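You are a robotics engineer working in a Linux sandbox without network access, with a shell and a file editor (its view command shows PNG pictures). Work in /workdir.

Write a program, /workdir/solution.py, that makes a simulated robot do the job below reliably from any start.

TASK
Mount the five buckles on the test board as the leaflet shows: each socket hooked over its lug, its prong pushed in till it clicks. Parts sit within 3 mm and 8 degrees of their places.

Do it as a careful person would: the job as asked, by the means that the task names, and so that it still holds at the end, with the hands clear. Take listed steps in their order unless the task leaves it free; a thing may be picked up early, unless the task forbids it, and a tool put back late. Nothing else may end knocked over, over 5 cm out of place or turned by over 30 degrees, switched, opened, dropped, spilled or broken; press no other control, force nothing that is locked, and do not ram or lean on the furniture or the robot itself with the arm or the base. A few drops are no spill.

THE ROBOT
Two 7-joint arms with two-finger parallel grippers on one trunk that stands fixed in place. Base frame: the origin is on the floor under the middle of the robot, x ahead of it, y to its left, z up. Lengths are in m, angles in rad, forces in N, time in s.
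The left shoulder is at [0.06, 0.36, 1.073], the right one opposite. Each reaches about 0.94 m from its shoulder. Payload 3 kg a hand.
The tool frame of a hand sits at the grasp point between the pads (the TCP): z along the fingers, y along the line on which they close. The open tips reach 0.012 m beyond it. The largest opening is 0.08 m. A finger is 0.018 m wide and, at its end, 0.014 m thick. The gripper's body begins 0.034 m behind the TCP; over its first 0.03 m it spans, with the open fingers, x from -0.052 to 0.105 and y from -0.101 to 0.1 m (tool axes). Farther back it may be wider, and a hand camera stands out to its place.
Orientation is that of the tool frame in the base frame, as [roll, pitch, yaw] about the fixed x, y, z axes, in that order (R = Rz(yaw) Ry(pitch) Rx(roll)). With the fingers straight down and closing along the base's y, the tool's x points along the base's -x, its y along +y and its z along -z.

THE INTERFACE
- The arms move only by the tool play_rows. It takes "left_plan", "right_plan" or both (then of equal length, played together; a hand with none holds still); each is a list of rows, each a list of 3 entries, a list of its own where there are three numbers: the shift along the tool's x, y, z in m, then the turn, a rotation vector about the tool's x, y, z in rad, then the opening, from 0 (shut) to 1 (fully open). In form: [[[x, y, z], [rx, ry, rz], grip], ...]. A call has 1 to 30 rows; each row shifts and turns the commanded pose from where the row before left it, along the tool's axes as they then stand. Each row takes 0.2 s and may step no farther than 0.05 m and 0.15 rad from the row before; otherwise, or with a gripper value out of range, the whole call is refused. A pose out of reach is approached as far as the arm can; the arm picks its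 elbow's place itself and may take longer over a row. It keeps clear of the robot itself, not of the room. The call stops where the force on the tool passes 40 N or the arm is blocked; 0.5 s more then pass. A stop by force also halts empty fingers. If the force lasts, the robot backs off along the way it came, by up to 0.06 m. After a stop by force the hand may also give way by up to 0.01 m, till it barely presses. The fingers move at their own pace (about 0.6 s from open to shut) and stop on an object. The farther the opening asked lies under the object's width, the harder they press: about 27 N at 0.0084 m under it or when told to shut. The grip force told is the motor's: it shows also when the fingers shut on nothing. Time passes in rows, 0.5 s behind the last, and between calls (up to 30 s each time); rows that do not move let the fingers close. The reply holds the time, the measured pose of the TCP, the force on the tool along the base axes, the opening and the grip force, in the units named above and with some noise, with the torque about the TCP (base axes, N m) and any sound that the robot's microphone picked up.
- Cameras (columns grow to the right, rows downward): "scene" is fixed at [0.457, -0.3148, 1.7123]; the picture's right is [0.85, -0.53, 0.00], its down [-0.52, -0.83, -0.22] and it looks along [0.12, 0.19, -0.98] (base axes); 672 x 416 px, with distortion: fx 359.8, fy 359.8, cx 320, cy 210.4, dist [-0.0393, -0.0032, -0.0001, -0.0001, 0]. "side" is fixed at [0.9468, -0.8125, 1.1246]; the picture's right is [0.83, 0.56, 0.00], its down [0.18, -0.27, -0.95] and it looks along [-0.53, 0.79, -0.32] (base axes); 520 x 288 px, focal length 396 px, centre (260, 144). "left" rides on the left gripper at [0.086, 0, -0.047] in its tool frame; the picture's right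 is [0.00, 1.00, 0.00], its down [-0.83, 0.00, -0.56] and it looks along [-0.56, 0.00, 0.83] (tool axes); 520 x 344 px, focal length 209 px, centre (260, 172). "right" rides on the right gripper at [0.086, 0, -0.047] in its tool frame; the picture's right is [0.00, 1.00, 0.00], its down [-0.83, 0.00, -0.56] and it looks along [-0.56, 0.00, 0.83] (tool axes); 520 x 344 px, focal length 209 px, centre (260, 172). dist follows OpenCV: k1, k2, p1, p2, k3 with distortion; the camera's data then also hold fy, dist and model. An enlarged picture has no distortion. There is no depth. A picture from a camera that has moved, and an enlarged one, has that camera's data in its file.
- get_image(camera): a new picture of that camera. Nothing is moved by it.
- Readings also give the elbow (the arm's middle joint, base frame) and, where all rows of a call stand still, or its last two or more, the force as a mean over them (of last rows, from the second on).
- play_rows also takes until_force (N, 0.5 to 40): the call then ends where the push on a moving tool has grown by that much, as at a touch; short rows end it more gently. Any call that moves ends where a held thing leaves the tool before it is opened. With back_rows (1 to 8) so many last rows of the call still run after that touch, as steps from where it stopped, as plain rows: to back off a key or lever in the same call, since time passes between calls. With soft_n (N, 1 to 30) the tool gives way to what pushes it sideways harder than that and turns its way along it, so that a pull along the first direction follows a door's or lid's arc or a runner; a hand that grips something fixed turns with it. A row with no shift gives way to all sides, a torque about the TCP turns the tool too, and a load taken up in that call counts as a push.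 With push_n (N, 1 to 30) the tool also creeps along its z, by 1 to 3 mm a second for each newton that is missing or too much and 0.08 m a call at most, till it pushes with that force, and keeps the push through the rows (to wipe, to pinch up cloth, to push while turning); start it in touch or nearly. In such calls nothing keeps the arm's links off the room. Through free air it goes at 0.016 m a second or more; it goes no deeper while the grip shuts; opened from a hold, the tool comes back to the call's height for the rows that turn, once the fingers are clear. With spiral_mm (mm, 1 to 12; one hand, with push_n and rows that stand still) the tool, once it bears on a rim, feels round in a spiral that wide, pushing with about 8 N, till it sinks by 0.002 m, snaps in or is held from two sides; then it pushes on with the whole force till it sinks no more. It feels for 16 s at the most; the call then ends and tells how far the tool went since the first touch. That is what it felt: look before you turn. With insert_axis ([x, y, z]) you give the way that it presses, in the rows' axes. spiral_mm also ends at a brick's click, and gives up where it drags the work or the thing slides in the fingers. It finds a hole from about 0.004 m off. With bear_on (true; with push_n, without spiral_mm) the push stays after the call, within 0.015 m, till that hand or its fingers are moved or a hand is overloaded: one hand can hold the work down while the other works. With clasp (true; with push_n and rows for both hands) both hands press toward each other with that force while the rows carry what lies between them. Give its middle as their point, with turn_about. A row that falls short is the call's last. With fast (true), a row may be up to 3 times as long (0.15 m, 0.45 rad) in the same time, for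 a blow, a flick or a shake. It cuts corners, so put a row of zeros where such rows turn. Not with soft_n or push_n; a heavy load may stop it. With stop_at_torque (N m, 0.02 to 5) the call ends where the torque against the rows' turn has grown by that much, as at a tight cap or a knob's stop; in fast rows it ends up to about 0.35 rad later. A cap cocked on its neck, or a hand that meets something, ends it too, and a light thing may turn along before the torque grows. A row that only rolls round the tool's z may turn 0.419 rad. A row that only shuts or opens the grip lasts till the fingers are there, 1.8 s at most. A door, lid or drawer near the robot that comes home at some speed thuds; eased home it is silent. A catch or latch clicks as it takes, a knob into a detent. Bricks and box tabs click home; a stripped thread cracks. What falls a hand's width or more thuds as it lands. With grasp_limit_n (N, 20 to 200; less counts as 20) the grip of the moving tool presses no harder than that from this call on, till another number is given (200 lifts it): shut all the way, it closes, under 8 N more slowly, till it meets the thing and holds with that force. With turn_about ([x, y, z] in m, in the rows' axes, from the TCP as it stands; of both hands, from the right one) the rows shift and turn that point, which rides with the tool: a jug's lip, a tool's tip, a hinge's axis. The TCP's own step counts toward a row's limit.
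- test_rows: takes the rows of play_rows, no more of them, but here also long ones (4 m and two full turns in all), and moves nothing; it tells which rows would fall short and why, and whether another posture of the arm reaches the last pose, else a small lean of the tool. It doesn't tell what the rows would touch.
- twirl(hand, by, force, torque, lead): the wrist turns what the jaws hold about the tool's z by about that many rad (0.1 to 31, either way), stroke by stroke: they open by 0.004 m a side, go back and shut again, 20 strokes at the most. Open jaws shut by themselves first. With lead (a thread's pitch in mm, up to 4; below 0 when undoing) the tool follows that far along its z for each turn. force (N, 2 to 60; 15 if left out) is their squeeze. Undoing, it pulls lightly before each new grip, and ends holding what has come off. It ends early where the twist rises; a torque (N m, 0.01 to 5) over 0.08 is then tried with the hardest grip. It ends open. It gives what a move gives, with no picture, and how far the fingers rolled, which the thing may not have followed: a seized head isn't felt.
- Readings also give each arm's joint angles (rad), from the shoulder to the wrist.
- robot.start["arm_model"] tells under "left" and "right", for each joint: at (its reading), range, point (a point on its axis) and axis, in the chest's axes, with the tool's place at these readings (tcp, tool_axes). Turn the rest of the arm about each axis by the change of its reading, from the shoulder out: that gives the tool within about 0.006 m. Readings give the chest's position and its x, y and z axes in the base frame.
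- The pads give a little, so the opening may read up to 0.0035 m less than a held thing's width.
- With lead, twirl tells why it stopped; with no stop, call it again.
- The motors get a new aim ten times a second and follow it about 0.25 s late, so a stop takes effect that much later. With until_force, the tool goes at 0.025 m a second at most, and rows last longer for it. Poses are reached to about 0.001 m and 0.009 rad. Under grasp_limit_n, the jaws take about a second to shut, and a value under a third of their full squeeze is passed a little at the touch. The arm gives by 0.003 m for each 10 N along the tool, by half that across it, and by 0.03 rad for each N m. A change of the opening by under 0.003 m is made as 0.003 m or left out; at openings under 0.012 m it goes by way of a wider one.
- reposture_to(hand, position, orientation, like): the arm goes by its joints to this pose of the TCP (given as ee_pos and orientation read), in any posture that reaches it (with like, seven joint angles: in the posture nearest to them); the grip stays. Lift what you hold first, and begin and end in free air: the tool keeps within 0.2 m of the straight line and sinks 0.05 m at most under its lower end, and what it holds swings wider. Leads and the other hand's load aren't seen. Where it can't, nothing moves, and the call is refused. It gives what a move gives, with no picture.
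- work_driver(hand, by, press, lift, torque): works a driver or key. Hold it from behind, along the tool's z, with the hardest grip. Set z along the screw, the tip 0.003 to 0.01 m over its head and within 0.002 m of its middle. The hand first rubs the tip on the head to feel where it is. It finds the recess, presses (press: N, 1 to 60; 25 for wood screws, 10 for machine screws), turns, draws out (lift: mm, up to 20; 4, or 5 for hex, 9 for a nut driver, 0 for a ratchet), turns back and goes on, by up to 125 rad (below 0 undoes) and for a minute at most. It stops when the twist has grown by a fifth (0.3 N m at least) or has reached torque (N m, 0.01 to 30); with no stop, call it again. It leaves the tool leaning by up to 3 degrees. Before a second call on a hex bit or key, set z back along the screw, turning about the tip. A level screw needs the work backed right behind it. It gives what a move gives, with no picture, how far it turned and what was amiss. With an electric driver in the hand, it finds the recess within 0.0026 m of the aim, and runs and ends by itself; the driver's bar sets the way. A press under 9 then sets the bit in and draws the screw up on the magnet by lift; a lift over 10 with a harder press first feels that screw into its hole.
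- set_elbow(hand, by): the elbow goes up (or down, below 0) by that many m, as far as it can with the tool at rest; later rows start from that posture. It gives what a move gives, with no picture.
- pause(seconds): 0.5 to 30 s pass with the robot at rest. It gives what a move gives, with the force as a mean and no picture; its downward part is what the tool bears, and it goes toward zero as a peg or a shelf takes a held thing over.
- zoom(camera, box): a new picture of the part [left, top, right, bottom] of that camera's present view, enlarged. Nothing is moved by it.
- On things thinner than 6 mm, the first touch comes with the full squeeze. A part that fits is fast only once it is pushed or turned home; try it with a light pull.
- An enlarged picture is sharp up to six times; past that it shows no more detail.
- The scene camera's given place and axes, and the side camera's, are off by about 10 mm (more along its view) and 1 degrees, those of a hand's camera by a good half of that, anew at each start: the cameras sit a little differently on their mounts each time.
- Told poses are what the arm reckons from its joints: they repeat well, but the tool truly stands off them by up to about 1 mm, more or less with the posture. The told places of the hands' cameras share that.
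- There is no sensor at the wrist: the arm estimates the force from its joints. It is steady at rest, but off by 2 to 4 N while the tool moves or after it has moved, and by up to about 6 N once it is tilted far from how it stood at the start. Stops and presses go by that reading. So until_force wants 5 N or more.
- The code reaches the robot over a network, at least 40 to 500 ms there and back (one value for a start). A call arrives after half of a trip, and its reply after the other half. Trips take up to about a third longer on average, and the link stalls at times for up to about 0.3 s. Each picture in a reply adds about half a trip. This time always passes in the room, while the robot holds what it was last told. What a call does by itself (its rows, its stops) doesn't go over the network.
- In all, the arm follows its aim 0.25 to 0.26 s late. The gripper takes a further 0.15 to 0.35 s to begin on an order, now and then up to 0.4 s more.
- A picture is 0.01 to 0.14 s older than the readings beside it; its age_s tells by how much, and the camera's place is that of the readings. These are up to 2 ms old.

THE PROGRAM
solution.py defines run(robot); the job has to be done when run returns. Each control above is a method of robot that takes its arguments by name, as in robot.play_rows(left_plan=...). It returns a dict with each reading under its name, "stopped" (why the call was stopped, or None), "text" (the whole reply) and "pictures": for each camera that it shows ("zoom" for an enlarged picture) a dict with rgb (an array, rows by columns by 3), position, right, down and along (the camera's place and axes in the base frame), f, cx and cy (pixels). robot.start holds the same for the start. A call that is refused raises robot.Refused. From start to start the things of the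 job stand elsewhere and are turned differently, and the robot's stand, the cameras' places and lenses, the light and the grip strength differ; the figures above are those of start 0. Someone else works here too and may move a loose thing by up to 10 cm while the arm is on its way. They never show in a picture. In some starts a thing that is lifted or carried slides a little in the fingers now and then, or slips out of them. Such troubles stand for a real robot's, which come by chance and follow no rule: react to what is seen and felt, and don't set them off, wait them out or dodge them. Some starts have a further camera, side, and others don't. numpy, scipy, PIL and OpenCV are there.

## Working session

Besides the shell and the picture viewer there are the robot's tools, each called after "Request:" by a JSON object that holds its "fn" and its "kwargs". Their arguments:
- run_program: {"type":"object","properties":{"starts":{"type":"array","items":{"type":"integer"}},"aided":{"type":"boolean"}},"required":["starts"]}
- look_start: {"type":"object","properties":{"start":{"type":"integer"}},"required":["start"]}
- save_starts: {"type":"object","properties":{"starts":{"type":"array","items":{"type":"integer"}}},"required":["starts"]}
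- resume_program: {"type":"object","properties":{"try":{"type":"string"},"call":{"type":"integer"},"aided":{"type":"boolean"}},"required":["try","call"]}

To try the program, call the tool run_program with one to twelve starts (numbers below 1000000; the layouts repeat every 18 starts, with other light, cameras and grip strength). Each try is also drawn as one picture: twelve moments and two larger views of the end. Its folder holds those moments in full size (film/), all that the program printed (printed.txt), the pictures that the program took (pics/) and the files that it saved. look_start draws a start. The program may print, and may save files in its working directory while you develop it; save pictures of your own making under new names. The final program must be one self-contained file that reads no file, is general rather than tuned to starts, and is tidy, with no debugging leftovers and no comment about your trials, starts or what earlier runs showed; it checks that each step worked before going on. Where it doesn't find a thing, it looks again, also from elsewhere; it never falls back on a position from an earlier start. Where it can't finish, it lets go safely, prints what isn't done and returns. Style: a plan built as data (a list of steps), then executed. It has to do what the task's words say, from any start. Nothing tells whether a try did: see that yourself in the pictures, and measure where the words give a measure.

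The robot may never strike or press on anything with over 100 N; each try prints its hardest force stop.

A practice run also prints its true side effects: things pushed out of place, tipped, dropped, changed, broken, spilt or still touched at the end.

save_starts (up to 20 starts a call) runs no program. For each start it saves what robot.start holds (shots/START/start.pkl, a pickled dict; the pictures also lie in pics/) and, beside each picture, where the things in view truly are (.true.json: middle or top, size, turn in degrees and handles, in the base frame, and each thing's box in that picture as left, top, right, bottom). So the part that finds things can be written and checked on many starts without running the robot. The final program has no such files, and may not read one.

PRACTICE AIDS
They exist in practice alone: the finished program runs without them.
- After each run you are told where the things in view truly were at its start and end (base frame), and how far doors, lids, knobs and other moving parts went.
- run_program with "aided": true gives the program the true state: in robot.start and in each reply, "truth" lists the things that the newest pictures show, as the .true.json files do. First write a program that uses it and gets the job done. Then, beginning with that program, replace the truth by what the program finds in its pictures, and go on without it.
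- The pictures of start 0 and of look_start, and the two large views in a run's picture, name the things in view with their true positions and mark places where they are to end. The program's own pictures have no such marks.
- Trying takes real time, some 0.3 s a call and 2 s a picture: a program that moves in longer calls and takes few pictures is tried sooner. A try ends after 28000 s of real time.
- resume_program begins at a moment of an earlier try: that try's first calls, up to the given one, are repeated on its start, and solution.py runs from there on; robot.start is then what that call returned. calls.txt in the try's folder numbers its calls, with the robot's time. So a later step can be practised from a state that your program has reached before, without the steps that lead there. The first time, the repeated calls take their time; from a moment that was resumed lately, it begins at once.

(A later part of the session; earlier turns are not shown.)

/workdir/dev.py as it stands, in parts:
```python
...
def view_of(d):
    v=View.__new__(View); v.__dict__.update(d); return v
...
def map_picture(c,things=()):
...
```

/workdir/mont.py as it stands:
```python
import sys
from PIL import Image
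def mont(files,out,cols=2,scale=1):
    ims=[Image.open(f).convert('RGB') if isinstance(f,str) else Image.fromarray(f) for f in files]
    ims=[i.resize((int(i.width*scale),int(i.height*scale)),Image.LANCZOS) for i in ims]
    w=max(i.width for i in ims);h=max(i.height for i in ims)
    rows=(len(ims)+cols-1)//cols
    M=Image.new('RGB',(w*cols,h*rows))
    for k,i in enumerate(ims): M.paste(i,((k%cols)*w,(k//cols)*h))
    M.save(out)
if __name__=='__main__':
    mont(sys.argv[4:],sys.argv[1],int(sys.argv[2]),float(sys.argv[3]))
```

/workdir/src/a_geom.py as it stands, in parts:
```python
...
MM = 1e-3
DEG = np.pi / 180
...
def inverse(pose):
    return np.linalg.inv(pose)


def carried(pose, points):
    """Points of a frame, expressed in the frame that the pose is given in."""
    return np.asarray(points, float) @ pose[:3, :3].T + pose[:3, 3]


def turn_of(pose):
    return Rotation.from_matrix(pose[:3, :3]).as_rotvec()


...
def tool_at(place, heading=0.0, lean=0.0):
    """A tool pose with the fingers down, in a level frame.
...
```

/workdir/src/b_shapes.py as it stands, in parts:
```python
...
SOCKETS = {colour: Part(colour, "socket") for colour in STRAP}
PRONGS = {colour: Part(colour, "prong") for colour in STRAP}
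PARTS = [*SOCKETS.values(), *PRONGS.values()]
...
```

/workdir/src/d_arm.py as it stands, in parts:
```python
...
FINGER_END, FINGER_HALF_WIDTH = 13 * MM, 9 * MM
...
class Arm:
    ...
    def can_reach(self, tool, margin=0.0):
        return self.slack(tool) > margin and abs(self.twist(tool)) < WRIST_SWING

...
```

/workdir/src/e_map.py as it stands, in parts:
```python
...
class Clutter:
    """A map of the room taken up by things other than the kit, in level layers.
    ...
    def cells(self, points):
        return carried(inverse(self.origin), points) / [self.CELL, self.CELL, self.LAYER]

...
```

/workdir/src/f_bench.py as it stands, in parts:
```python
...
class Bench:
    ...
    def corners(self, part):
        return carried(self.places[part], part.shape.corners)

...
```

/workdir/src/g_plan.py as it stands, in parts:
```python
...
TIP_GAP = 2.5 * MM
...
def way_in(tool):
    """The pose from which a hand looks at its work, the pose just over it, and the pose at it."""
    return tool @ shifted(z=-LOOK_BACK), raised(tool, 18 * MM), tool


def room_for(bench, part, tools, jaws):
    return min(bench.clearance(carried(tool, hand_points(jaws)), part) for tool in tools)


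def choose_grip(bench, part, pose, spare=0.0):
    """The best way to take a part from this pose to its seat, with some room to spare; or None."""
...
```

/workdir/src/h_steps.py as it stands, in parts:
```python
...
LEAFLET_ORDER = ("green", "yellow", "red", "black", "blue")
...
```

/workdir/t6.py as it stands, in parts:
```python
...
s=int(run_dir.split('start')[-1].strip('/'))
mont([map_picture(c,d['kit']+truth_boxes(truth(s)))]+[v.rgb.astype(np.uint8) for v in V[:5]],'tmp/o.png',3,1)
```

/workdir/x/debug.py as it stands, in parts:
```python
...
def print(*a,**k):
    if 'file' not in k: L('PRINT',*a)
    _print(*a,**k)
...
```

Request:
{"fn": "run_program", "kwargs": {"starts": [1,2,3,4,5,6,7,8,9], "aided": true}}

```text
start 1: the program ran to its end; ended at 64 s after 48 calls; force stops 0; side effects: none; picture: runs/016_start1/film.png
truly, at the start (base frame, m): buckle socket middle [0.372, 0.009, 0.726], turned -3.0 degrees; buckle socket middle [0.437, -0.066, 0.726], turned -56.0 degrees; buckle socket middle [0.593, 0.265, 0.726], turned -60.0 degrees; buckle socket middle [0.533, -0.086, 0.726], turned -63.0 degrees; buckle socket middle [0.446, 0.108, 0.727], turned -24.0 degrees; buckle prong middle [0.704, -0.227, 0.726], turned -78.0 degrees; buckle prong middle [0.569, -0.18, 0.726], turned -51.0 degrees; buckle prong middle [0.755, -0.275, 0.726], turned -29.0 degrees; buckle prong middle [0.855, -0.139, 0.726], turned -24.0 degrees; buckle prong middle [0.801, -0.209, 0.727], turned -63.0 degrees; bearing block middle [0.781, -0.357, 0.743], turned -39.0 degrees; leaflet middle [0.854, 0.124, 0.853], turned -40.0 degrees; bearing block middle [0.827, -0.311, 0.743], turned -31.0 degrees; bearing block middle [0.824, -0.4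, 0.743], turned -54.0 degrees; bearing block middle [0.87, -0.354, 0.743], turned -49.0 degrees; tumbler barrel middle [0.909, -0.272, 0.769], turned 135.0 degrees
truly, at the end (base frame, m): buckle socket middle [0.372, 0.009, 0.726], turned -3.0 degrees; buckle socket middle [0.437, -0.066, 0.726], turned -56.0 degrees; buckle socket middle [0.593, 0.265, 0.726], turned -60.0 degrees; buckle socket middle [0.533, -0.086, 0.726], turned -63.0 degrees; buckle socket middle [0.446, 0.108, 0.727], turned -24.0 degrees; buckle prong middle [0.704, -0.227, 0.726], turned -78.0 degrees; buckle prong middle [0.569, -0.18, 0.726], turned -51.0 degrees; buckle prong middle [0.755, -0.275, 0.726], turned -29.0 degrees; buckle prong middle [0.855, -0.139, 0.726], turned -24.0 degrees; buckle prong middle [0.801, -0.209, 0.727], turned -63.0 degrees; door lever middle [0.609, 0.625, 1.021], turned to -0.0 degrees (shut 0.0, open 40.0)
truly, parts that move: door lever turns from 0 (shut) to 40 (open) degrees: -0 at the start, -0 to -0 on the way, -0 at the end

start 2: the program ran to its end; ended at 67 s after 48 calls; force stops 0; side effects: none; picture: runs/016_start2/film.png
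truly, at the start (base frame, m): buckle socket middle [0.284, -0.096, 0.726], turned -30.0 degrees; buckle socket middle [0.36, -0.178, 0.726], turned -62.0 degrees; buckle socket middle [0.477, 0.065, 0.726], turned -25.0 degrees; buckle socket middle [0.433, -0.243, 0.726], turned -75.0 degrees; buckle socket middle [0.423, -0.01, 0.727], turned -31.0 degrees; buckle prong middle [0.546, -0.364, 0.726], turned -54.0 degrees; buckle prong middle [0.525, -0.278, 0.726], turned -52.0 degrees; buckle prong middle [0.626, -0.396, 0.726], turned -6.0 degrees; buckle prong middle [0.812, -0.279, 0.726], turned -23.0 degrees; buckle prong middle [0.743, -0.331, 0.727], turned -61.0 degrees; leaflet middle [0.753, 0.045, 0.853], turned -49.0 degrees; test board middle [0.58, -0.148, 0.736], turned -45.0 degrees; bearing block middle [0.711, -0.499, 0.743], turned -39.0 degrees; door lever middle [0.538, 0.483, 1.021], turned to -0.0 degrees (shut 0.0, open 40.0); bearing block middle [0.757, -0.453, 0.743], turned -31.0 degrees; bearing block middle [0.753, -0.541, 0.743], turned -54.0 degrees
truly, at the end (base frame, m): buckle socket middle [0.284, -0.096, 0.726], turned -30.0 degrees; buckle socket middle [0.36, -0.178, 0.726], turned -62.0 degrees; buckle socket middle [0.477, 0.065, 0.726], turned -25.0 degrees; buckle socket middle [0.433, -0.243, 0.726], turned -75.0 degrees; buckle socket middle [0.423, -0.01, 0.727], turned -31.0 degrees; buckle prong middle [0.546, -0.364, 0.726], turned -54.0 degrees; buckle prong middle [0.525, -0.278, 0.726], turned -52.0 degrees; buckle prong middle [0.626, -0.396, 0.726], turned -6.0 degrees; buckle prong middle [0.812, -0.279, 0.726], turned -23.0 degrees; buckle prong middle [0.743, -0.331, 0.727], turned -61.0 degrees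; door lever middle [0.538, 0.483, 1.021], turned to -0.0 degrees (shut 0.0, open 40.0); door middle [0.334, 0.687, 0.999], turned to 0.0 degrees (shut 0.0, open 100.0)
truly, parts that move: door lever turns from 0 (shut) to 40 (open) degrees: -0 at the start, -0 to -0 on the way, -0 at the end; door turns from 0 (shut) to 100 (open) degrees: 0 at the start, 0 to 0 on the way, 0 at the end

start 3: the program ran to its end; ended at 64 s after 48 calls; force stops 0; side effects: none; picture: runs/016_start3/film.png
truly, at the start (base frame, m): buckle socket middle [0.331, 0.019, 0.726], turned -48.0 degrees; buckle socket middle [0.442, -0.087, 0.726], turned -84.0 degrees; buckle socket middle [0.488, 0.145, 0.726], turned -53.0 degrees; buckle socket middle [0.483, -0.158, 0.726], turned -40.0 degrees; buckle socket middle [0.426, 0.058, 0.727], turned -40.0 degrees; buckle prong middle [0.57, -0.244, 0.726], turned -46.0 degrees; buckle prong middle [0.539, -0.211, 0.726], turned -46.0 degrees; buckle prong middle [0.688, -0.318, 0.726], turned -24.0 degrees; buckle prong middle [0.86, -0.122, 0.726], turned -72.0 degrees; buckle prong middle [0.776, -0.234, 0.727], turned -70.0 degrees; leaflet middle [0.744, 0.156, 0.853], turned -49.0 degrees; test board middle [0.615, -0.042, 0.736], turned -45.0 degrees; bearing block middle [0.746, -0.392, 0.743], turned -39.0 degrees; bearing block middle [0.792, -0.346, 0.743], turned -31.0 degrees; light switch rocker middle [0.802, 0.307, 1.193], turned to 7.0 degrees (shut -7.0, open 7.0); bearing block middle [0.788, -0.435, 0.743], turned -54.0 degrees
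truly, at the end (base frame, m): buckle socket middle [0.331, 0.019, 0.726], turned -48.0 degrees; buckle socket middle [0.442, -0.087, 0.726], turned -84.0 degrees; buckle socket middle [0.488, 0.145, 0.726], turned -53.0 degrees; buckle socket middle [0.483, -0.158, 0.726], turned -40.0 degrees; buckle socket middle [0.426, 0.058, 0.727], turned -40.0 degrees; buckle prong middle [0.57, -0.244, 0.726], turned -46.0 degrees; buckle prong middle [0.539, -0.211, 0.726], turned -46.0 degrees; buckle prong middle [0.688, -0.318, 0.726], turned -24.0 degrees; buckle prong middle [0.86, -0.122, 0.726], turned -72.0 degrees; buckle prong middle [0.776, -0.234, 0.727], turned -70.0 degrees; door lever middle [0.573, 0.589, 1.021], turned to -0.0 degrees (shut 0.0, open 40.0); light switch rocker middle [0.802, 0.307, 1.193], turned to 7.0 degrees (shut -7.0, open 7.0)
truly, parts that move: light switch rocker turns from -7 (shut) to 7 (open) degrees: 7 at the start, 7 to 7 on the way, 7 at the end; door lever turns from 0 (shut) to 40 (open) degrees: -0 at the start, -0 to -0 on the way, -0 at the end

start 4: the program ran to its end; ended at 75 s after 49 calls; force stops 0; side effects: none; picture: runs/016_start4/film.png
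truly, at the start (base frame, m): buckle socket middle [0.433, 0.064, 0.726], turned -36.0 degrees; buckle socket middle [0.443, -0.034, 0.726], turned -52.0 degrees; buckle socket middle [0.527, 0.208, 0.726], turned -36.0 degrees; buckle socket middle [0.521, -0.07, 0.726], turned -30.0 degrees; buckle socket middle [0.474, 0.143, 0.727], turned -19.0 degrees; buckle prong middle [0.638, -0.246, 0.726], turned -64.0 degrees; buckle prong middle [0.557, -0.134, 0.726], turned -31.0 degrees; buckle prong middle [0.743, -0.237, 0.726], turned -8.0 degrees; buckle prong middle [0.866, -0.093, 0.726], turned -62.0 degrees; buckle prong middle [0.812, -0.165, 0.727], turned -36.0 degrees; leaflet middle [0.814, 0.204, 0.853], turned -44.0 degrees; bearing block middle [0.781, -0.357, 0.743], turned -39.0 degrees; bearing block middle [0.827, -0.311, 0.743], turned -31.0 degrees; bearing block middle [0.824, -0.4, 0.743], turned -54.0 degrees; test board middle [0.651, -0.007, 0.736], turned -45.0 degrees; bearing block middle [0.87, -0.354, 0.743], turned -49.0 degrees
truly, at the end (base frame, m): buckle socket middle [0.433, 0.064, 0.726], turned -36.0 degrees; buckle socket middle [0.443, -0.034, 0.726], turned -52.0 degrees; buckle socket middle [0.527, 0.208, 0.726], turned -36.0 degrees; buckle socket middle [0.521, -0.07, 0.726], turned -30.0 degrees; buckle socket middle [0.474, 0.143, 0.727], turned -19.0 degrees; buckle prong middle [0.638, -0.246, 0.726], turned -64.0 degrees; buckle prong middle [0.557, -0.134, 0.726], turned -31.0 degrees; buckle prong middle [0.743, -0.237, 0.726], turned -8.0 degrees; buckle prong middle [0.866, -0.093, 0.726], turned -62.0 degrees; buckle prong middle [0.812, -0.165, 0.727], turned -36.0 degrees

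start 5: the program ran to its end; ended at 81 s after 48 calls; force stops 0; side effects: none; picture: runs/016_start5/film.png
truly, at the start (base frame, m): buckle socket middle [0.404, -0.094, 0.726], turned -10.0 degrees; buckle socket middle [0.365, -0.056, 0.726], turned -61.0 degrees; buckle socket middle [0.489, 0.116, 0.726], turned -35.0 degrees; buckle socket middle [0.479, -0.154, 0.726], turned -59.0 degrees; buckle socket middle [0.394, 0.056, 0.727], turned -24.0 degrees; buckle prong middle [0.516, -0.274, 0.726], turned -44.0 degrees; buckle prong middle [0.491, -0.23, 0.726], turned -63.0 degrees; buckle prong middle [0.664, -0.326, 0.726], turned 7.0 degrees; buckle prong middle [0.832, -0.195, 0.726], turned -43.0 degrees; buckle prong middle [0.716, -0.243, 0.727], turned -43.0 degrees; bearing block middle [0.711, -0.428, 0.743], turned -39.0 degrees; bearing block middle [0.757, -0.382, 0.743], turned -31.0 degrees; leaflet middle [0.743, 0.088, 0.853], turned -44.0 degrees; bearing block middle [0.753, -0.47, 0.743], turned -54.0 degrees; test board middle [0.58, -0.078, 0.736], turned -45.0 degrees; bearing block middle [0.799, -0.424, 0.743], turned -49.0 degrees
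truly, at the end (base frame, m): buckle socket middle [0.404, -0.094, 0.726], turned -10.0 degrees; buckle socket middle [0.365, -0.056, 0.726], turned -61.0 degrees; buckle socket middle [0.489, 0.116, 0.726], turned -35.0 degrees; buckle socket middle [0.479, -0.154, 0.726], turned -59.0 degrees; buckle socket middle [0.394, 0.056, 0.727], turned -24.0 degrees; buckle prong middle [0.516, -0.274, 0.726], turned -44.0 degrees; buckle prong middle [0.491, -0.23, 0.726], turned -63.0 degrees; buckle prong middle [0.664, -0.326, 0.726], turned 7.0 degrees; buckle prong middle [0.832, -0.195, 0.726], turned -43.0 degrees; buckle prong middle [0.716, -0.243, 0.727], turned -43.0 degrees; door middle [0.334, 0.758, 0.999], turned to 0.0 degrees (shut 0.0, open 100.0)
truly, parts that move: door turns from 0 (shut) to 100 (open) degrees: 0 at the start, 0 to 0 on the way, 0 at the end

start 6: the program ran to its end; ended at 62 s after 48 calls; force stops 0; side effects: none; picture: runs/016_start6/film.png
truly, at the start (base frame, m): buckle socket middle [0.308, -0.125, 0.726], turned -51.0 degrees; buckle socket middle [0.385, -0.164, 0.726], turned -65.0 degrees; buckle socket middle [0.491, 0.04, 0.726], turned -59.0 degrees; buckle socket middle [0.437, -0.242, 0.726], turned -67.0 degrees; buckle socket middle [0.411, 0.002, 0.727], turned -75.0 degrees; buckle prong middle [0.532, -0.343, 0.726], turned -34.0 degrees; buckle prong middle [0.51, -0.278, 0.726], turned -36.0 degrees; buckle prong middle [0.608, -0.384, 0.726], turned -34.0 degrees; buckle prong middle [0.768, -0.257, 0.726], turned -40.0 degrees; buckle prong middle [0.713, -0.34, 0.727], turned -41.0 degrees; leaflet middle [0.749, 0.05, 0.853], turned -41.0 degrees; test board middle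 [0.58, -0.148, 0.736], turned -45.0 degrees; bearing block middle [0.711, -0.499, 0.743], turned -39.0 degrees; bearing block middle [0.757, -0.453, 0.743], turned -31.0 degrees; tumbler barrel middle [0.838, -0.414, 0.769], turned 135.0 degrees; bearing block middle [0.753, -0.541, 0.743], turned -54.0 degrees
truly, at the end (base frame, m): buckle socket middle [0.308, -0.125, 0.726], turned -51.0 degrees; buckle socket middle [0.385, -0.164, 0.726], turned -65.0 degrees; buckle socket middle [0.491, 0.04, 0.726], turned -59.0 degrees; buckle socket middle [0.437, -0.242, 0.726], turned -67.0 degrees; buckle socket middle [0.411, 0.002, 0.727], turned -75.0 degrees; buckle prong middle [0.532, -0.343, 0.726], turned -34.0 degrees; buckle prong middle [0.51, -0.278, 0.726], turned -36.0 degrees; buckle prong middle [0.608, -0.384, 0.726], turned -34.0 degrees; buckle prong middle [0.768, -0.257, 0.726], turned -40.0 degrees; buckle prong middle [0.713, -0.34, 0.727], turned -41.0 degrees; door lever middle [0.538, 0.483, 1.021], turned to -0.0 degrees (shut 0.0, open 40.0); door middle [0.334, 0.687, 0.999], turned to 0.0 degrees (shut 0.0, open 100.0)
truly, parts that move: door lever turns from 0 (shut) to 40 (open) degrees: -0 at the start, -0 to -0 on the way, -0 at the end; door turns from 0 (shut) to 100 (open) degrees: 0 at the start, 0 to 0 on the way, 0 at the end

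start 7: the program ran to its end; ended at 60 s after 48 calls; force stops 0; side effects: none; picture: runs/016_start7/film.png
truly, at the start (base frame, m): buckle socket middle [0.362, 0.038, 0.726], turned -18.0 degrees; buckle socket middle [0.411, -0.083, 0.726], turned -77.0 degrees; buckle socket middle [0.493, 0.173, 0.726], turned -32.0 degrees; buckle socket middle [0.483, -0.152, 0.726], turned -56.0 degrees; buckle socket middle [0.442, 0.118, 0.727], turned -42.0 degrees; buckle prong middle [0.595, -0.226, 0.726], turned -77.0 degrees; buckle prong middle [0.547, -0.18, 0.726], turned -29.0 degrees; buckle prong middle [0.634, -0.301, 0.726], turned -55.0 degrees; buckle prong middle [0.831, -0.214, 0.726], turned -25.0 degrees; buckle prong middle [0.759, -0.256, 0.727], turned -52.0 degrees; light switch rocker middle [0.802, 0.307, 1.193], turned to 7.0 degrees (shut -7.0, open 7.0); leaflet middle [0.744, 0.148, 0.853], turned -41.0 degrees; bearing block middle [0.746, -0.392, 0.743], turned -39.0 degrees; bearing block middle [0.792, -0.346, 0.743], turned -31.0 degrees; test board middle [0.615, -0.042, 0.736], turned -45.0 degrees; bearing block middle [0.788, -0.435, 0.743], turned -54.0 degrees
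truly, at the end (base frame, m): buckle socket middle [0.362, 0.038, 0.726], turned -18.0 degrees; buckle socket middle [0.411, -0.083, 0.726], turned -77.0 degrees; buckle socket middle [0.493, 0.173, 0.726], turned -32.0 degrees; buckle socket middle [0.483, -0.152, 0.726], turned -56.0 degrees; buckle socket middle [0.442, 0.118, 0.727], turned -42.0 degrees; buckle prong middle [0.595, -0.226, 0.726], turned -77.0 degrees; buckle prong middle [0.547, -0.18, 0.726], turned -29.0 degrees; buckle prong middle [0.634, -0.301, 0.726], turned -55.0 degrees; buckle prong middle [0.831, -0.214, 0.726], turned -25.0 degrees; buckle prong middle [0.759, -0.256, 0.727], turned -52.0 degrees; light switch rocker middle [0.802, 0.307, 1.193], turned to 7.0 degrees (shut -7.0, open 7.0)
truly, parts that move: light switch rocker turns from -7 (shut) to 7 (open) degrees: 7 at the start, 7 to 7 on the way, 7 at the end

start 8: the program ran to its end; ended at 65 s after 48 calls; force stops 0; side effects: none; picture: runs/016_start8/film.png
truly, at the start (base frame, m): buckle socket middle [0.329, -0.008, 0.726], turned -14.0 degrees; buckle socket middle [0.418, -0.087, 0.726], turned -53.0 degrees; buckle socket middle [0.483, 0.161, 0.726], turned -22.0 degrees; buckle socket middle [0.416, -0.171, 0.726], turned -57.0 degrees; buckle socket middle [0.408, 0.062, 0.727], turned -60.0 degrees; buckle prong middle [0.611, -0.314, 0.726], turned -57.0 degrees; buckle prong middle [0.507, -0.202, 0.726], turned -23.0 degrees; buckle prong middle [0.672, -0.346, 0.726], turned -45.0 degrees; buckle prong middle [0.825, -0.205, 0.726], turned -30.0 degrees; buckle prong middle [0.757, -0.283, 0.727], turned -63.0 degrees; light switch rocker middle [0.766, 0.271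, 1.193], turned to 7.0 degrees (shut -7.0, open 7.0); bearing block middle [0.711, -0.428, 0.743], turned -39.0 degrees; leaflet middle [0.75, 0.114, 0.853], turned -41.0 degrees; bearing block middle [0.757, -0.382, 0.743], turned -31.0 degrees; bearing block middle [0.753, -0.47, 0.743], turned -54.0 degrees; bearing block middle [0.799, -0.424, 0.743], turned -49.0 degrees
truly, at the end (base frame, m): buckle socket middle [0.329, -0.008, 0.726], turned -14.0 degrees; buckle socket middle [0.418, -0.087, 0.726], turned -53.0 degrees; buckle socket middle [0.483, 0.161, 0.726], turned -22.0 degrees; buckle socket middle [0.416, -0.171, 0.726], turned -57.0 degrees; buckle socket middle [0.408, 0.062, 0.727], turned -60.0 degrees; buckle prong middle [0.611, -0.314, 0.726], turned -57.0 degrees; buckle prong middle [0.507, -0.202, 0.726], turned -23.0 degrees; buckle prong middle [0.672, -0.346, 0.726], turned -45.0 degrees; buckle prong middle [0.825, -0.205, 0.726], turned -30.0 degrees; buckle prong middle [0.757, -0.283, 0.727], turned -63.0 degrees; door lever middle [0.538, 0.554, 1.021], turned to -0.0 degrees (shut 0.0, open 40.0); light switch rocker middle [0.766, 0.271, 1.193], turned to 7.0 degrees (shut -7.0, open 7.0); door middle [0.334, 0.758, 0.999], turned to 0.0 degrees (shut 0.0, open 100.0)
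truly, parts that move: light switch rocker turns from -7 (shut) to 7 (open) degrees: 7 at the start, 7 to 7 on the way, 7 at the end; door lever turns from 0 (shut) to 40 (open) degrees: -0 at the start, -0 to -0 on the way, -0 at the end; door turns from 0 (shut) to 100 (open) degrees: 0 at the start, 0 to 0 on the way, 0 at the end

start 9: the program ran to its end; ended at 69 s after 48 calls; force stops 0; side effects: none; picture: runs/016_start9/film.png
truly, at the start (base frame, m): buckle socket middle [0.441, 0.011, 0.726], turned -30.0 degrees; buckle socket middle [0.506, -0.01, 0.726], turned -55.0 degrees; buckle socket middle [0.669, 0.243, 0.726], turned -66.0 degrees; buckle socket middle [0.552, -0.091, 0.726], turned -49.0 degrees; buckle socket middle [0.529, 0.139, 0.727], turned -36.0 degrees; buckle prong middle [0.68, -0.15, 0.726], turned -32.0 degrees; buckle prong middle [0.623, -0.12, 0.726], turned -48.0 degrees; buckle prong middle [0.751, -0.233, 0.726], turned -61.0 degrees; buckle prong middle [0.902, -0.107, 0.726], turned -48.0 degrees; buckle prong middle [0.909, -0.195, 0.727], turned -47.0 degrees; test board middle [0.721, -0.007, 0.736], turned -45.0 degrees; door lever middle [0.679, 0.625, 1.021], turned to -0.0 degrees (shut 0.0, open 40.0)
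truly, at the end (base frame, m): buckle socket middle [0.441, 0.011, 0.726], turned -30.0 degrees; buckle socket middle [0.506, -0.01, 0.726], turned -55.0 degrees; buckle socket middle [0.669, 0.243, 0.726], turned -66.0 degrees; buckle socket middle [0.552, -0.091, 0.726], turned -49.0 degrees; buckle socket middle [0.529, 0.139, 0.727], turned -36.0 degrees; buckle prong middle [0.68, -0.15, 0.726], turned -32.0 degrees; buckle prong middle [0.623, -0.12, 0.726], turned -48.0 degrees; buckle prong middle [0.751, -0.233, 0.726], turned -61.0 degrees; buckle prong middle [0.902, -0.107, 0.726], turned -48.0 degrees; buckle prong middle [0.909, -0.195, 0.727], turned -47.0 degrees; door lever middle [0.679, 0.625, 1.021], turned to -0.0 degrees (shut 0.0, open 40.0)
truly, parts that move: door lever turns from 0 (shut) to 40 (open) degrees: -0 at the start, -0 to -0 on the way, -0 at the end
```

Request:
{"fn": "run_program", "kwargs": {"starts": [10,11,12,13,14,15,16,17], "aided": true}}

```text
start 10: the program ran to its end; ended at 67 s after 49 calls; force stops 0; side effects: none; picture: runs/017_start10/film.png
truly, at the start (base frame, m): buckle socket middle [0.397, 0.097, 0.726], turned -35.0 degrees; buckle socket middle [0.416, -0.036, 0.726], turned -44.0 degrees; buckle socket middle [0.591, 0.264, 0.726], turned -5.0 degrees; buckle socket middle [0.499, -0.091, 0.726], turned -33.0 degrees; buckle socket middle [0.478, 0.127, 0.727], turned -43.0 degrees; buckle prong middle [0.631, -0.198, 0.726], turned -54.0 degrees; buckle prong middle [0.553, -0.162, 0.726], turned -24.0 degrees; buckle prong middle [0.669, -0.254, 0.726], turned -29.0 degrees; buckle prong middle [0.883, -0.121, 0.726], turned -38.0 degrees; buckle prong middle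 [0.811, -0.21, 0.727], turned -54.0 degrees; test board middle [0.651, -0.007, 0.736], turned -45.0 degrees; bearing block middle [0.781, -0.357, 0.743], turned -39.0 degrees; bearing block middle [0.827, -0.311, 0.743], turned -31.0 degrees; leaflet middle [0.868, 0.151, 0.853], turned -42.0 degrees; tumbler barrel middle [0.909, -0.272, 0.769], turned 135.0 degrees; bearing block middle [0.824, -0.4, 0.743], turned -54.0 degrees
truly, at the end (base frame, m): buckle socket middle [0.397, 0.097, 0.726], turned -35.0 degrees; buckle socket middle [0.416, -0.036, 0.726], turned -44.0 degrees; buckle socket middle [0.591, 0.264, 0.726], turned -5.0 degrees; buckle socket middle [0.499, -0.091, 0.726], turned -33.0 degrees; buckle socket middle [0.478, 0.127, 0.727], turned -43.0 degrees; buckle prong middle [0.631, -0.198, 0.726], turned -54.0 degrees; buckle prong middle [0.553, -0.162, 0.726], turned -24.0 degrees; buckle prong middle [0.669, -0.254, 0.726], turned -29.0 degrees; buckle prong middle [0.883, -0.121, 0.726], turned -38.0 degrees; buckle prong middle [0.811, -0.21, 0.727], turned -54.0 degrees

start 11: the program ran to its end; ended at 80 s after 48 calls; force stops 0; side effects: none; picture: runs/017_start11/film.png
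truly, at the start (base frame, m): buckle socket middle [0.371, -0.065, 0.726], turned -31.0 degrees; buckle socket middle [0.424, -0.036, 0.726], turned -78.0 degrees; buckle socket middle [0.506, 0.138, 0.726], turned -26.0 degrees; buckle socket middle [0.48, -0.147, 0.726], turned -67.0 degrees; buckle socket middle [0.435, 0.093, 0.727], turned -25.0 degrees; buckle prong middle [0.574, -0.261, 0.726], turned -59.0 degrees; buckle prong middle [0.533, -0.191, 0.726], turned -47.0 degrees; buckle prong middle [0.642, -0.28, 0.726], turned -22.0 degrees; buckle prong middle [0.792, -0.167, 0.726], turned -41.0 degrees; buckle prong middle [0.755, -0.244, 0.727], turned -24.0 degrees; leaflet middle [0.796, 0.13, 0.853], turned -49.0 degrees; bearing block middle [0.746, -0.392, 0.743], turned -39.0 degrees; bearing block middle [0.792, -0.346, 0.743], turned -31.0 degrees; test board middle [0.615, -0.042, 0.736], turned -45.0 degrees; bearing block middle [0.788, -0.435, 0.743], turned -54.0 degrees; bearing block middle [0.834, -0.389, 0.743], turned -49.0 degrees
truly, at the end (base frame, m): buckle socket middle [0.371, -0.065, 0.726], turned -31.0 degrees; buckle socket middle [0.424, -0.036, 0.726], turned -78.0 degrees; buckle socket middle [0.506, 0.138, 0.726], turned -26.0 degrees; buckle socket middle [0.48, -0.147, 0.726], turned -67.0 degrees; buckle socket middle [0.435, 0.093, 0.727], turned -25.0 degrees; buckle prong middle [0.574, -0.261, 0.726], turned -59.0 degrees; buckle prong middle [0.533, -0.191, 0.726], turned -47.0 degrees; buckle prong middle [0.642, -0.28, 0.726], turned -22.0 degrees; buckle prong middle [0.792, -0.167, 0.726], turned -41.0 degrees; buckle prong middle [0.755, -0.244, 0.727], turned -24.0 degrees

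start 12: the program ran to its end; ended at 65 s after 49 calls; force stops 0; side effects: none; picture: runs/017_start12/film.png
truly, at the start (base frame, m): buckle socket middle [0.363, -0.106, 0.726], turned -26.0 degrees; buckle socket middle [0.447, -0.131, 0.726], turned -61.0 degrees; buckle socket middle [0.526, 0.116, 0.726], turned -62.0 degrees; buckle socket middle [0.486, -0.191, 0.726], turned -43.0 degrees; buckle socket middle [0.445, 0.025, 0.727], turned -12.0 degrees; buckle prong middle [0.621, -0.302, 0.726], turned -28.0 degrees; buckle prong middle [0.556, -0.275, 0.726], turned -27.0 degrees; buckle prong middle [0.643, -0.38, 0.726], turned -44.0 degrees; buckle prong middle [0.818, -0.242, 0.726], turned -34.0 degrees; buckle prong middle [0.752, -0.309, 0.727], turned -57.0 degrees; light switch rocker middle [0.802, 0.236, 1.193], turned to 7.0 degrees (shut -7.0, open 7.0); door lever middle [0.573, 0.519, 1.021], turned to -0.0 degrees (shut 0.0, open 40.0); leaflet middle [0.769, 0.08, 0.853], turned -45.0 degrees; test board middle [0.615, -0.113, 0.736], turned -45.0 degrees; bearing block middle [0.746, -0.463, 0.743], turned -39.0 degrees; bearing block middle [0.792, -0.417, 0.743], turned -31.0 degrees
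truly, at the end (base frame, m): buckle socket middle [0.363, -0.106, 0.726], turned -26.0 degrees; buckle socket middle [0.447, -0.131, 0.726], turned -61.0 degrees; buckle socket middle [0.526, 0.116, 0.726], turned -62.0 degrees; buckle socket middle [0.486, -0.191, 0.726], turned -43.0 degrees; buckle socket middle [0.445, 0.025, 0.727], turned -12.0 degrees; buckle prong middle [0.621, -0.302, 0.726], turned -28.0 degrees; buckle prong middle [0.556, -0.275, 0.726], turned -27.0 degrees; buckle prong middle [0.643, -0.38, 0.726], turned -44.0 degrees; buckle prong middle [0.818, -0.242, 0.726], turned -34.0 degrees; buckle prong middle [0.752, -0.309, 0.727], turned -57.0 degrees; door lever middle [0.573, 0.519, 1.021], turned to -0.0 degrees (shut 0.0, open 40.0); door middle [0.369, 0.723, 0.999], turned to 0.0 degrees (shut 0.0, open 100.0); light switch rocker middle [0.802, 0.236, 1.193], turned to 7.0 degrees (shut -7.0, open 7.0)
truly, parts that move: light switch rocker turns from -7 (shut) to 7 (open) degrees: 7 at the start, 7 to 7 on the way, 7 at the end; door lever turns from 0 (shut) to 40 (open) degrees: -0 at the start, -0 to -0 on the way, -0 at the end; door turns from 0 (shut) to 100 (open) degrees: 0 at the start, 0 to 0 on the way, 0 at the end

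start 13: the program ran to its end; ended at 78 s after 48 calls; force stops 0; side effects: none; picture: runs/017_start13/film.png
truly, at the start (base frame, m): buckle socket middle [0.403, -0.028, 0.726], turned -37.0 degrees; buckle socket middle [0.424, -0.089, 0.726], turned -21.0 degrees; buckle socket middle [0.543, 0.119, 0.726], turned -14.0 degrees; buckle socket middle [0.514, -0.196, 0.726], turned -63.0 degrees; buckle socket middle [0.465, 0.05, 0.727], turned -40.0 degrees; buckle prong middle [0.651, -0.307, 0.726], turned -71.0 degrees; buckle prong middle [0.607, -0.21, 0.726], turned -29.0 degrees; buckle prong middle [0.726, -0.348, 0.726], turned -35.0 degrees; buckle prong middle [0.876, -0.195, 0.726], turned -26.0 degrees; buckle prong middle [0.81, -0.239, 0.727], turned -44.0 degrees; leaflet middle [0.77, 0.106, 0.853], turned -46.0 degrees; door lever middle [0.609, 0.554, 1.021], turned to -0.0 degrees (shut 0.0, open 40.0); test board middle [0.651, -0.078, 0.736], turned -45.0 degrees; bearing block middle [0.781, -0.428, 0.743], turned -39.0 degrees; bearing block middle [0.827, -0.382, 0.743], turned -31.0 degrees
truly, at the end (base frame, m): buckle socket middle [0.403, -0.028, 0.726], turned -37.0 degrees; buckle socket middle [0.424, -0.089, 0.726], turned -21.0 degrees; buckle socket middle [0.543, 0.119, 0.726], turned -14.0 degrees; buckle socket middle [0.514, -0.196, 0.726], turned -63.0 degrees; buckle socket middle [0.465, 0.05, 0.727], turned -40.0 degrees; buckle prong middle [0.651, -0.307, 0.726], turned -71.0 degrees; buckle prong middle [0.607, -0.21, 0.726], turned -29.0 degrees; buckle prong middle [0.726, -0.348, 0.726], turned -35.0 degrees; buckle prong middle [0.876, -0.195, 0.726], turned -26.0 degrees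; buckle prong middle [0.81, -0.239, 0.727], turned -44.0 degrees; door lever middle [0.609, 0.554, 1.021], turned to -0.0 degrees (shut 0.0, open 40.0); door middle [0.404, 0.758, 0.999], turned to 0.0 degrees (shut 0.0, open 100.0)
truly, parts that move: door lever turns from 0 (shut) to 40 (open) degrees: -0 at the start, -0 to -0 on the way, -0 at the end; door turns from 0 (shut) to 100 (open) degrees: 0 at the start, 0 to 0 on the way, 0 at the end

start 14: the program ran to its end; ended at 73 s after 48 calls; force stops 0; side effects: none; picture: runs/017_start14/film.png
truly, at the start (base frame, m): buckle socket middle [0.421, -0.1, 0.726], turned -28.0 degrees; buckle socket middle [0.505, -0.173, 0.726], turned -48.0 degrees; buckle socket middle [0.563, 0.076, 0.726], turned -20.0 degrees; buckle socket middle [0.489, -0.241, 0.726], turned -47.0 degrees; buckle socket middle [0.456, -0.017, 0.727], turned -52.0 degrees; buckle prong middle [0.618, -0.331, 0.726], turned -70.0 degrees; buckle prong middle [0.547, -0.283, 0.726], turned -13.0 degrees; buckle prong middle [0.707, -0.396, 0.726], turned -45.0 degrees; buckle prong middle [0.87, -0.267, 0.726], turned -35.0 degrees; buckle prong middle [0.814, -0.336, 0.727], turned -37.0 degrees; test board middle [0.651, -0.148, 0.736], turned -45.0 degrees; door lever middle [0.609, 0.483, 1.021], turned to -0.0 degrees (shut 0.0, open 40.0); bearing block middle [0.781, -0.499, 0.743], turned -39.0 degrees; leaflet middle [0.902, -0.046, 0.853], turned -41.0 degrees; bearing block middle [0.827, -0.453, 0.743], turned -31.0 degrees
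truly, at the end (base frame, m): buckle socket middle [0.421, -0.1, 0.726], turned -28.0 degrees; buckle socket middle [0.505, -0.173, 0.726], turned -48.0 degrees; buckle socket middle [0.563, 0.076, 0.726], turned -20.0 degrees; buckle socket middle [0.489, -0.241, 0.726], turned -47.0 degrees; buckle socket middle [0.456, -0.017, 0.727], turned -52.0 degrees; buckle prong middle [0.618, -0.331, 0.726], turned -70.0 degrees; buckle prong middle [0.547, -0.283, 0.726], turned -13.0 degrees; buckle prong middle [0.707, -0.396, 0.726], turned -45.0 degrees; buckle prong middle [0.87, -0.267, 0.726], turned -35.0 degrees; buckle prong middle [0.814, -0.336, 0.727], turned -37.0 degrees; door lever middle [0.609, 0.483, 1.021], turned to -0.0 degrees (shut 0.0, open 40.0); door middle [0.404, 0.687, 0.999], turned to 0.0 degrees (shut 0.0, open 100.0)
truly, parts that move: door lever turns from 0 (shut) to 40 (open) degrees: -0 at the start, -0 to -0 on the way, -0 at the end; door turns from 0 (shut) to 100 (open) degrees: 0 at the start, 0 to 0 on the way, 0 at the end

start 15: the program ran to its end; ended at 61 s after 49 calls; force stops 0; side effects: none; picture: runs/017_start15/film.png
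truly, at the start (base frame, m): buckle socket middle [0.337, -0.036, 0.726], turned 1.0 degrees; buckle socket middle [0.423, -0.092, 0.726], turned -60.0 degrees; buckle socket middle [0.468, 0.111, 0.726], turned -54.0 degrees; buckle socket middle [0.447, -0.191, 0.726], turned -57.0 degrees; buckle socket middle [0.38, 0.057, 0.727], turned -42.0 degrees; buckle prong middle [0.59, -0.29, 0.726], turned -35.0 degrees; buckle prong middle [0.522, -0.235, 0.726], turned -18.0 degrees; buckle prong middle [0.658, -0.339, 0.726], turned -24.0 degrees; buckle prong middle [0.788, -0.166, 0.726], turned -45.0 degrees; buckle prong middle [0.724, -0.285, 0.727], turned -86.0 degrees; test board middle [0.58, -0.078, 0.736], turned -45.0 degrees; light switch rocker middle [0.766, 0.271, 1.193], turned to 7.0 degrees (shut -7.0, open 7.0); leaflet middle [0.799, 0.042, 0.853], turned -45.0 degrees; door lever middle [0.538, 0.554, 1.021], turned to -0.0 degrees (shut 0.0, open 40.0); bearing block middle [0.711, -0.428, 0.743], turned -39.0 degrees; bearing block middle [0.757, -0.382, 0.743], turned -31.0 degrees
truly, at the end (base frame, m): buckle socket middle [0.337, -0.036, 0.726], turned 1.0 degrees; buckle socket middle [0.423, -0.092, 0.726], turned -60.0 degrees; buckle socket middle [0.468, 0.111, 0.726], turned -54.0 degrees; buckle socket middle [0.447, -0.191, 0.726], turned -57.0 degrees; buckle socket middle [0.38, 0.057, 0.727], turned -42.0 degrees; buckle prong middle [0.59, -0.29, 0.726], turned -35.0 degrees; buckle prong middle [0.522, -0.235, 0.726], turned -18.0 degrees; buckle prong middle [0.658, -0.339, 0.726], turned -24.0 degrees; buckle prong middle [0.788, -0.166, 0.726], turned -45.0 degrees; buckle prong middle [0.724, -0.285, 0.727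], turned -86.0 degrees; door lever middle [0.538, 0.554, 1.021], turned to -0.0 degrees (shut 0.0, open 40.0); light switch rocker middle [0.766, 0.271, 1.193], turned to 7.0 degrees (shut -7.0, open 7.0); door middle [0.334, 0.758, 0.999], turned to 0.0 degrees (shut 0.0, open 100.0)
truly, parts that move: light switch rocker turns from -7 (shut) to 7 (open) degrees: 7 at the start, 7 to 7 on the way, 7 at the end; door lever turns from 0 (shut) to 40 (open) degrees: -0 at the start, -0 to -0 on the way, -0 at the end; door turns from 0 (shut) to 100 (open) degrees: 0 at the start, 0 to 0 on the way, 0 at the end

start 16: the program ran to its end; ended at 67 s after 48 calls; force stops 0; side effects: none; picture: runs/017_start16/film.png
truly, at the start (base frame, m): buckle socket middle [0.286, -0.022, 0.726], turned -47.0 degrees; buckle socket middle [0.336, -0.079, 0.726], turned -53.0 degrees; buckle socket middle [0.447, 0.083, 0.726], turned -41.0 degrees; buckle socket middle [0.445, -0.151, 0.726], turned -58.0 degrees; buckle socket middle [0.381, 0.05, 0.727], turned -28.0 degrees; buckle prong middle [0.556, -0.265, 0.726], turned -71.0 degrees; buckle prong middle [0.516, -0.22, 0.726], turned -49.0 degrees; buckle prong middle [0.617, -0.35, 0.726], turned -38.0 degrees; buckle prong middle [0.822, -0.159, 0.726], turned -75.0 degrees; buckle prong middle [0.74, -0.271, 0.727], turned -84.0 degrees; leaflet middle [0.722, 0.117, 0.853], turned -49.0 degrees; door lever middle [0.538, 0.554, 1.021], turned to -0.0 degrees (shut 0.0, open 40.0); test board middle [0.58, -0.078, 0.736], turned -45.0 degrees; bearing block middle [0.711, -0.428, 0.743], turned -39.0 degrees; bearing block middle [0.757, -0.382, 0.743], turned -31.0 degrees
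truly, at the end (base frame, m): buckle socket middle [0.286, -0.022, 0.726], turned -47.0 degrees; buckle socket middle [0.336, -0.079, 0.726], turned -53.0 degrees; buckle socket middle [0.447, 0.083, 0.726], turned -41.0 degrees; buckle socket middle [0.445, -0.151, 0.726], turned -58.0 degrees; buckle socket middle [0.381, 0.05, 0.727], turned -28.0 degrees; buckle prong middle [0.556, -0.265, 0.726], turned -71.0 degrees; buckle prong middle [0.516, -0.22, 0.726], turned -49.0 degrees; buckle prong middle [0.617, -0.35, 0.726], turned -38.0 degrees; buckle prong middle [0.822, -0.159, 0.726], turned -75.0 degrees; buckle prong middle [0.74, -0.271, 0.727], turned -84.0 degrees; door lever middle [0.538, 0.554, 1.021], turned to -0.0 degrees (shut 0.0, open 40.0); door middle [0.334, 0.758, 0.999], turned to 0.0 degrees (shut 0.0, open 100.0)
truly, parts that move: door lever turns from 0 (shut) to 40 (open) degrees: -0 at the start, -0 to -0 on the way, -0 at the end; door turns from 0 (shut) to 100 (open) degrees: 0 at the start, 0 to 0 on the way, 0 at the end

start 17: the program ran to its end; ended at 77 s after 49 calls; force stops 0; side effects: none; picture: runs/017_start17/film.png
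truly, at the start (base frame, m): buckle socket middle [0.276, 0.139, 0.726], turned 23.0 degrees; buckle socket middle [0.369, 0.166, 0.726], turned 8.0 degrees; buckle socket middle [0.294, 0.347, 0.726], turned -6.0 degrees; buckle socket middle [0.474, 0.14, 0.726], turned 20.0 degrees; buckle socket middle [0.303, 0.282, 0.727], turned -1.0 degrees; buckle prong middle [0.722, 0.171, 0.726], turned -1.0 degrees; buckle prong middle [0.577, 0.142, 0.726], turned 14.0 degrees; buckle prong middle [0.773, 0.159, 0.726], turned -3.0 degrees; buckle prong middle [0.784, 0.372, 0.726], turned -15.0 degrees; buckle prong middle [0.757, 0.258, 0.727], turned -17.0 degrees; light switch rocker middle [0.4, 0.684, 1.193], turned to 7.0 degrees (shut -7.0, open 7.0); leaflet middle [0.561, 0.563, 0.853], turned 3.0 degrees; test board middle [0.515, 0.305, 0.736], turned 0.0 degrees; door lever middle [0.039, 0.722, 1.021], turned to -0.0 degrees (shut 0.0, open 40.0)
truly, at the end (base frame, m): buckle socket middle [0.276, 0.139, 0.726], turned 23.0 degrees; buckle socket middle [0.369, 0.166, 0.726], turned 8.0 degrees; buckle socket middle [0.294, 0.347, 0.726], turned -6.0 degrees; buckle socket middle [0.474, 0.14, 0.726], turned 20.0 degrees; buckle socket middle [0.303, 0.282, 0.727], turned -1.0 degrees; buckle prong middle [0.722, 0.171, 0.726], turned -1.0 degrees; buckle prong middle [0.577, 0.142, 0.726], turned 14.0 degrees; buckle prong middle [0.773, 0.159, 0.726], turned -3.0 degrees; buckle prong middle [0.784, 0.372, 0.726], turned -15.0 degrees; buckle prong middle [0.757, 0.258, 0.727], turned -17.0 degrees; light switch rocker middle [0.4, 0.684, 1.193], turned to 7.0 degrees (shut -7.0, open 7.0); leaflet middle [0.561, 0.563, 0.853], turned 3.0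 degrees; test board middle [0.515, 0.305, 0.736], turned 0.0 degrees
truly, parts that move: light switch rocker turns from -7 (shut) to 7 (open) degrees: 7 at the start, 7 to 7 on the way, 7 at the end; door lever turns from 0 (shut) to 40 (open) degrees: -0 at the start, -0 to -0 on the way, -0 at the end
```

```bash
cd /workdir && grep -h "missing\|cal support" runs/01[67]_start*/log.txt | awk '{printf "%s ", $NF} END {print ""}'; cat > off.py <<'EOF'
from dev import *
def load(s,pattern=None):
    f=sorted(glob.glob(pattern or f'/workdir/runs/01[167]_start{s}/map1.pkl'))[-1]
    d=pickle.load(open(f,'rb'))
    class R: start=pickle.load(open(f'/workdir/shots/{s%18}/start.pkl','rb'))
    b=Bench(R); b.board=d['board']
    V=[view_of(dict(v,rgb=v['rgb'].astype(np.float32))) for v in d['views']]
    b.clutter=Clutter(b.board,V,d['kit']); b.kit=d['kit']
    b.places={p:d['places'][p.name] for p in PARTS if p.name in d['places']}
    b.arm=min(b.arms,key=lambda a:np.linalg.norm(a.shoulder-b.board[:3,3]))
    return b
ORDER=[SOCKETS[c] for c in LEAFLET_ORDER]+[PRONGS[c] for c in LEAFLET_ORDER]
EOF
cat > t7.py <<'EOF'
from off import *
ims=[]
for s in range(18):
    b=load(s); out=[]; im=map_picture(b.clutter,b.kit)
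    for part in ORDER:
        pose=b.places[part]; a=choose_grip(b,part,pose)
        if a:
            out.append(a.arm.side[0]+'%d'%round(turn_of(a.hold@inverse(tool_at((0,0,0))))[0]/DEG)); b.arm=a.arm
        else:
            alts=[]
            for h in (0,90,180,-90):
                best=None
                for arm in b.arms:
                  for lean in (0,10,18,-10,-20,-30):
                    for y in ([part.waist] if h in(0,180) else [part.shape.middle[1]]):
                        l=lean*DEG; hold=tool_at((0,y,TIP_GAP+FINGER_END*np.cos(l)+FINGER_HALF_WIDTH*abs(np.sin(l))),h*DEG,l)
                        span=part.width if h in(0,180) else np.ptp(part.shape.corners[:,1])
                        tools=way_in(pose@hold)
                        if all(arm.can_reach(t,3*MM) for t in tools):
                            r=room_for(b,part,tools,span+5*MM)
                            if best is None or r>best[0]+1e-3: best=(r,arm.side[0],lean)
                if best: alts.append('h%d:%s%d/%.0f'%(h,best[1],best[2],best[0]*1e3))
            out.append('\n   [%s %s]'%(part.name,' '.join(alts)))
            c=b.clutter.cells(carried(pose,part.shape.middle))[:2]*2; cv2.circle(im,(int(c[0]),im.shape[0]-int(c[1])),5,(255,0,0),-1)
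        b.places[part]=b.board@part.seat
    print(s,' '.join(out)); im=im[40:330,90:460].copy(); cv2.putText(im,str(s),(5,20),0,.6,(255,255,0),2); ims.append(im)
mont(ims,'tmp/o.png',5,.9)
EOF
python3 t7.py
```

```text
0.93 [] 0.96 [] 0.91 [] 0.96 [] 0.96 [] 0.94 [] 0.92 [] 0.96 [] 0.94 [] 0.94 [] 0.94 [] 0.96 [] 0.95 [] 0.96 [] 0.96 [] 0.97 [] 0.97 [] 
0 
   [green socket h0:l0/-7 h90:r-30/13 h180:l0/-7 h-90:l18/49] r0 r0 r0 r0 r0 
   [yellow prong h0:l0/0 h90:r18/26 h180:l0/0 h-90:r-30/28] r0 r0 r0
1 
   [green socket h0:l0/-7 h180:l0/-7 h-90:l18/21] r0 r0 r0 r0 
   [green prong h0:r0/-7 h90:r0/-7 h-90:r0/-7] r0 
   [red prong h0:r0/-7 h90:r0/-7 h180:r0/-7 h-90:r0/-7] 
   [black prong h0:r0/-7 h90:r0/-7 h180:r0/-7 h-90:r0/-7] 
   [blue prong h0:r18/-7 h90:r-20/-7 h-90:r18/-7]
2 r0 r0 r0 r0 r0 r0 r0 r0 
   [black prong h0:r0/-7 h90:r-30/8 h-90:r0/7] r0
3 r0 r0 r0 r0 r0 
   [green prong h0:r0/-7 h90:r-20/46 h-90:r10/47] r0 r0 
   [black prong h0:r0/-7 h90:r-20/4 h180:r0/-7 h-90:r10/38] 
   [blue prong h0:r10/-7 h180:r-10/-7]
4 r0 r0 r0 r0 r0 r0 r0 r0 
   [black prong h0:r0/1 h90:r-20/13 h-90:r0/13] r18
5 r10 
   [yellow socket h0:l-30/3 h90:l0/22 h180:l0/1 h-90:l0/22] r0 r0 r0 
   [green prong h0:r-30/23 h90:r-30/13 h180:r18/24 h-90:r18/7] r0 r0 r0 r10
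6 r0 r0 r0 r0 r0 r0 r0 r0 r0 r0
7 r18 r0 r0 r0 r0 r0 r0 r0 
   [black prong h0:r0/-7 h90:r-30/4 h-90:r0/4] 
   [blue prong h0:r0/-7 h90:r-30/19 h-90:r10/15]
8 
   [green socket h0:l0/-7 h90:l0/-7 h180:l0/-7 h-90:l18/11] r0 r0 r0 r0 
   [green prong h0:r-10/-3 h90:r-30/15 h-90:r18/33] r0 r0 
   [black prong h0:r0/-7 h90:r0/-7 h-90:r10/17] r10
9 l0 l0 l0 r18 r18 r0 r0 r0 
   [black prong ] 
   [blue prong ]
10 
   [green socket h0:l0/-7 h90:l-30/-3 h180:l0/-7 h-90:l18/37] r0 r0 r0 r0 r0 r0 r0 
   [black prong h0:r0/-7 h90:r-30/-3 h-90:r10/33] 
   [blue prong ]
11 r0 r0 r0 r0 r0 r0 r0 r0 
   [black prong h0:r0/-7 h90:r-30/9 h-90:r0/10] r0
12 
   [green socket h0:l18/1 h90:r0/-7 h180:l0/-7 h-90:l0/-7] r0 r0 r0 r0 r0 r0 r0 
   [black prong h0:r0/-7 h90:r-30/21 h-90:r0/21] r0
13 
   [green socket h0:l0/-7 h90:l0/-7 h180:l0/-7 h-90:l0/-7] r0 r0 r0 r0 
   [green prong h0:r0/-7 h90:r-20/61 h-90:r10/62] r0 r0 r0 r18
14 r0 r0 r0 r0 r0 r0 r0 r0 
   [black prong h0:r0/-7 h90:r-30/9 h-90:r0/17] r10
15 r0 r0 r0 r0 r0 
   [green prong h0:r0/-7 h90:r-10/11 h-90:r0/13] r0 r0 r0 r0
16 r0 r0 r0 r0 r0 r0 r0 r0 r10 
   [blue prong h0:r0/-7 h90:r10/16 h180:r0/-7 h-90:r0/-7]
17 r18 r18 r10 
   [black socket h0:r0/13 h90:r0/45 h180:l-30/13 h-90:l-20/45] 
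   [blue socket h0:r0/50 h90:l0/45 h180:l0/50 h-90:l0/45] 
   [green prong h0:l0/-7 h90:l-30/5 h180:l0/-7 h-90:l18/23] r10 l0 
   [black prong h0:l0/-7 h90:l-30/27 h180:l0/-7 h-90:l10/45] 
   [blue prong h0:l0/-7 h90:l0/-7 h180:l0/-7 h-90:l-10/11]
```

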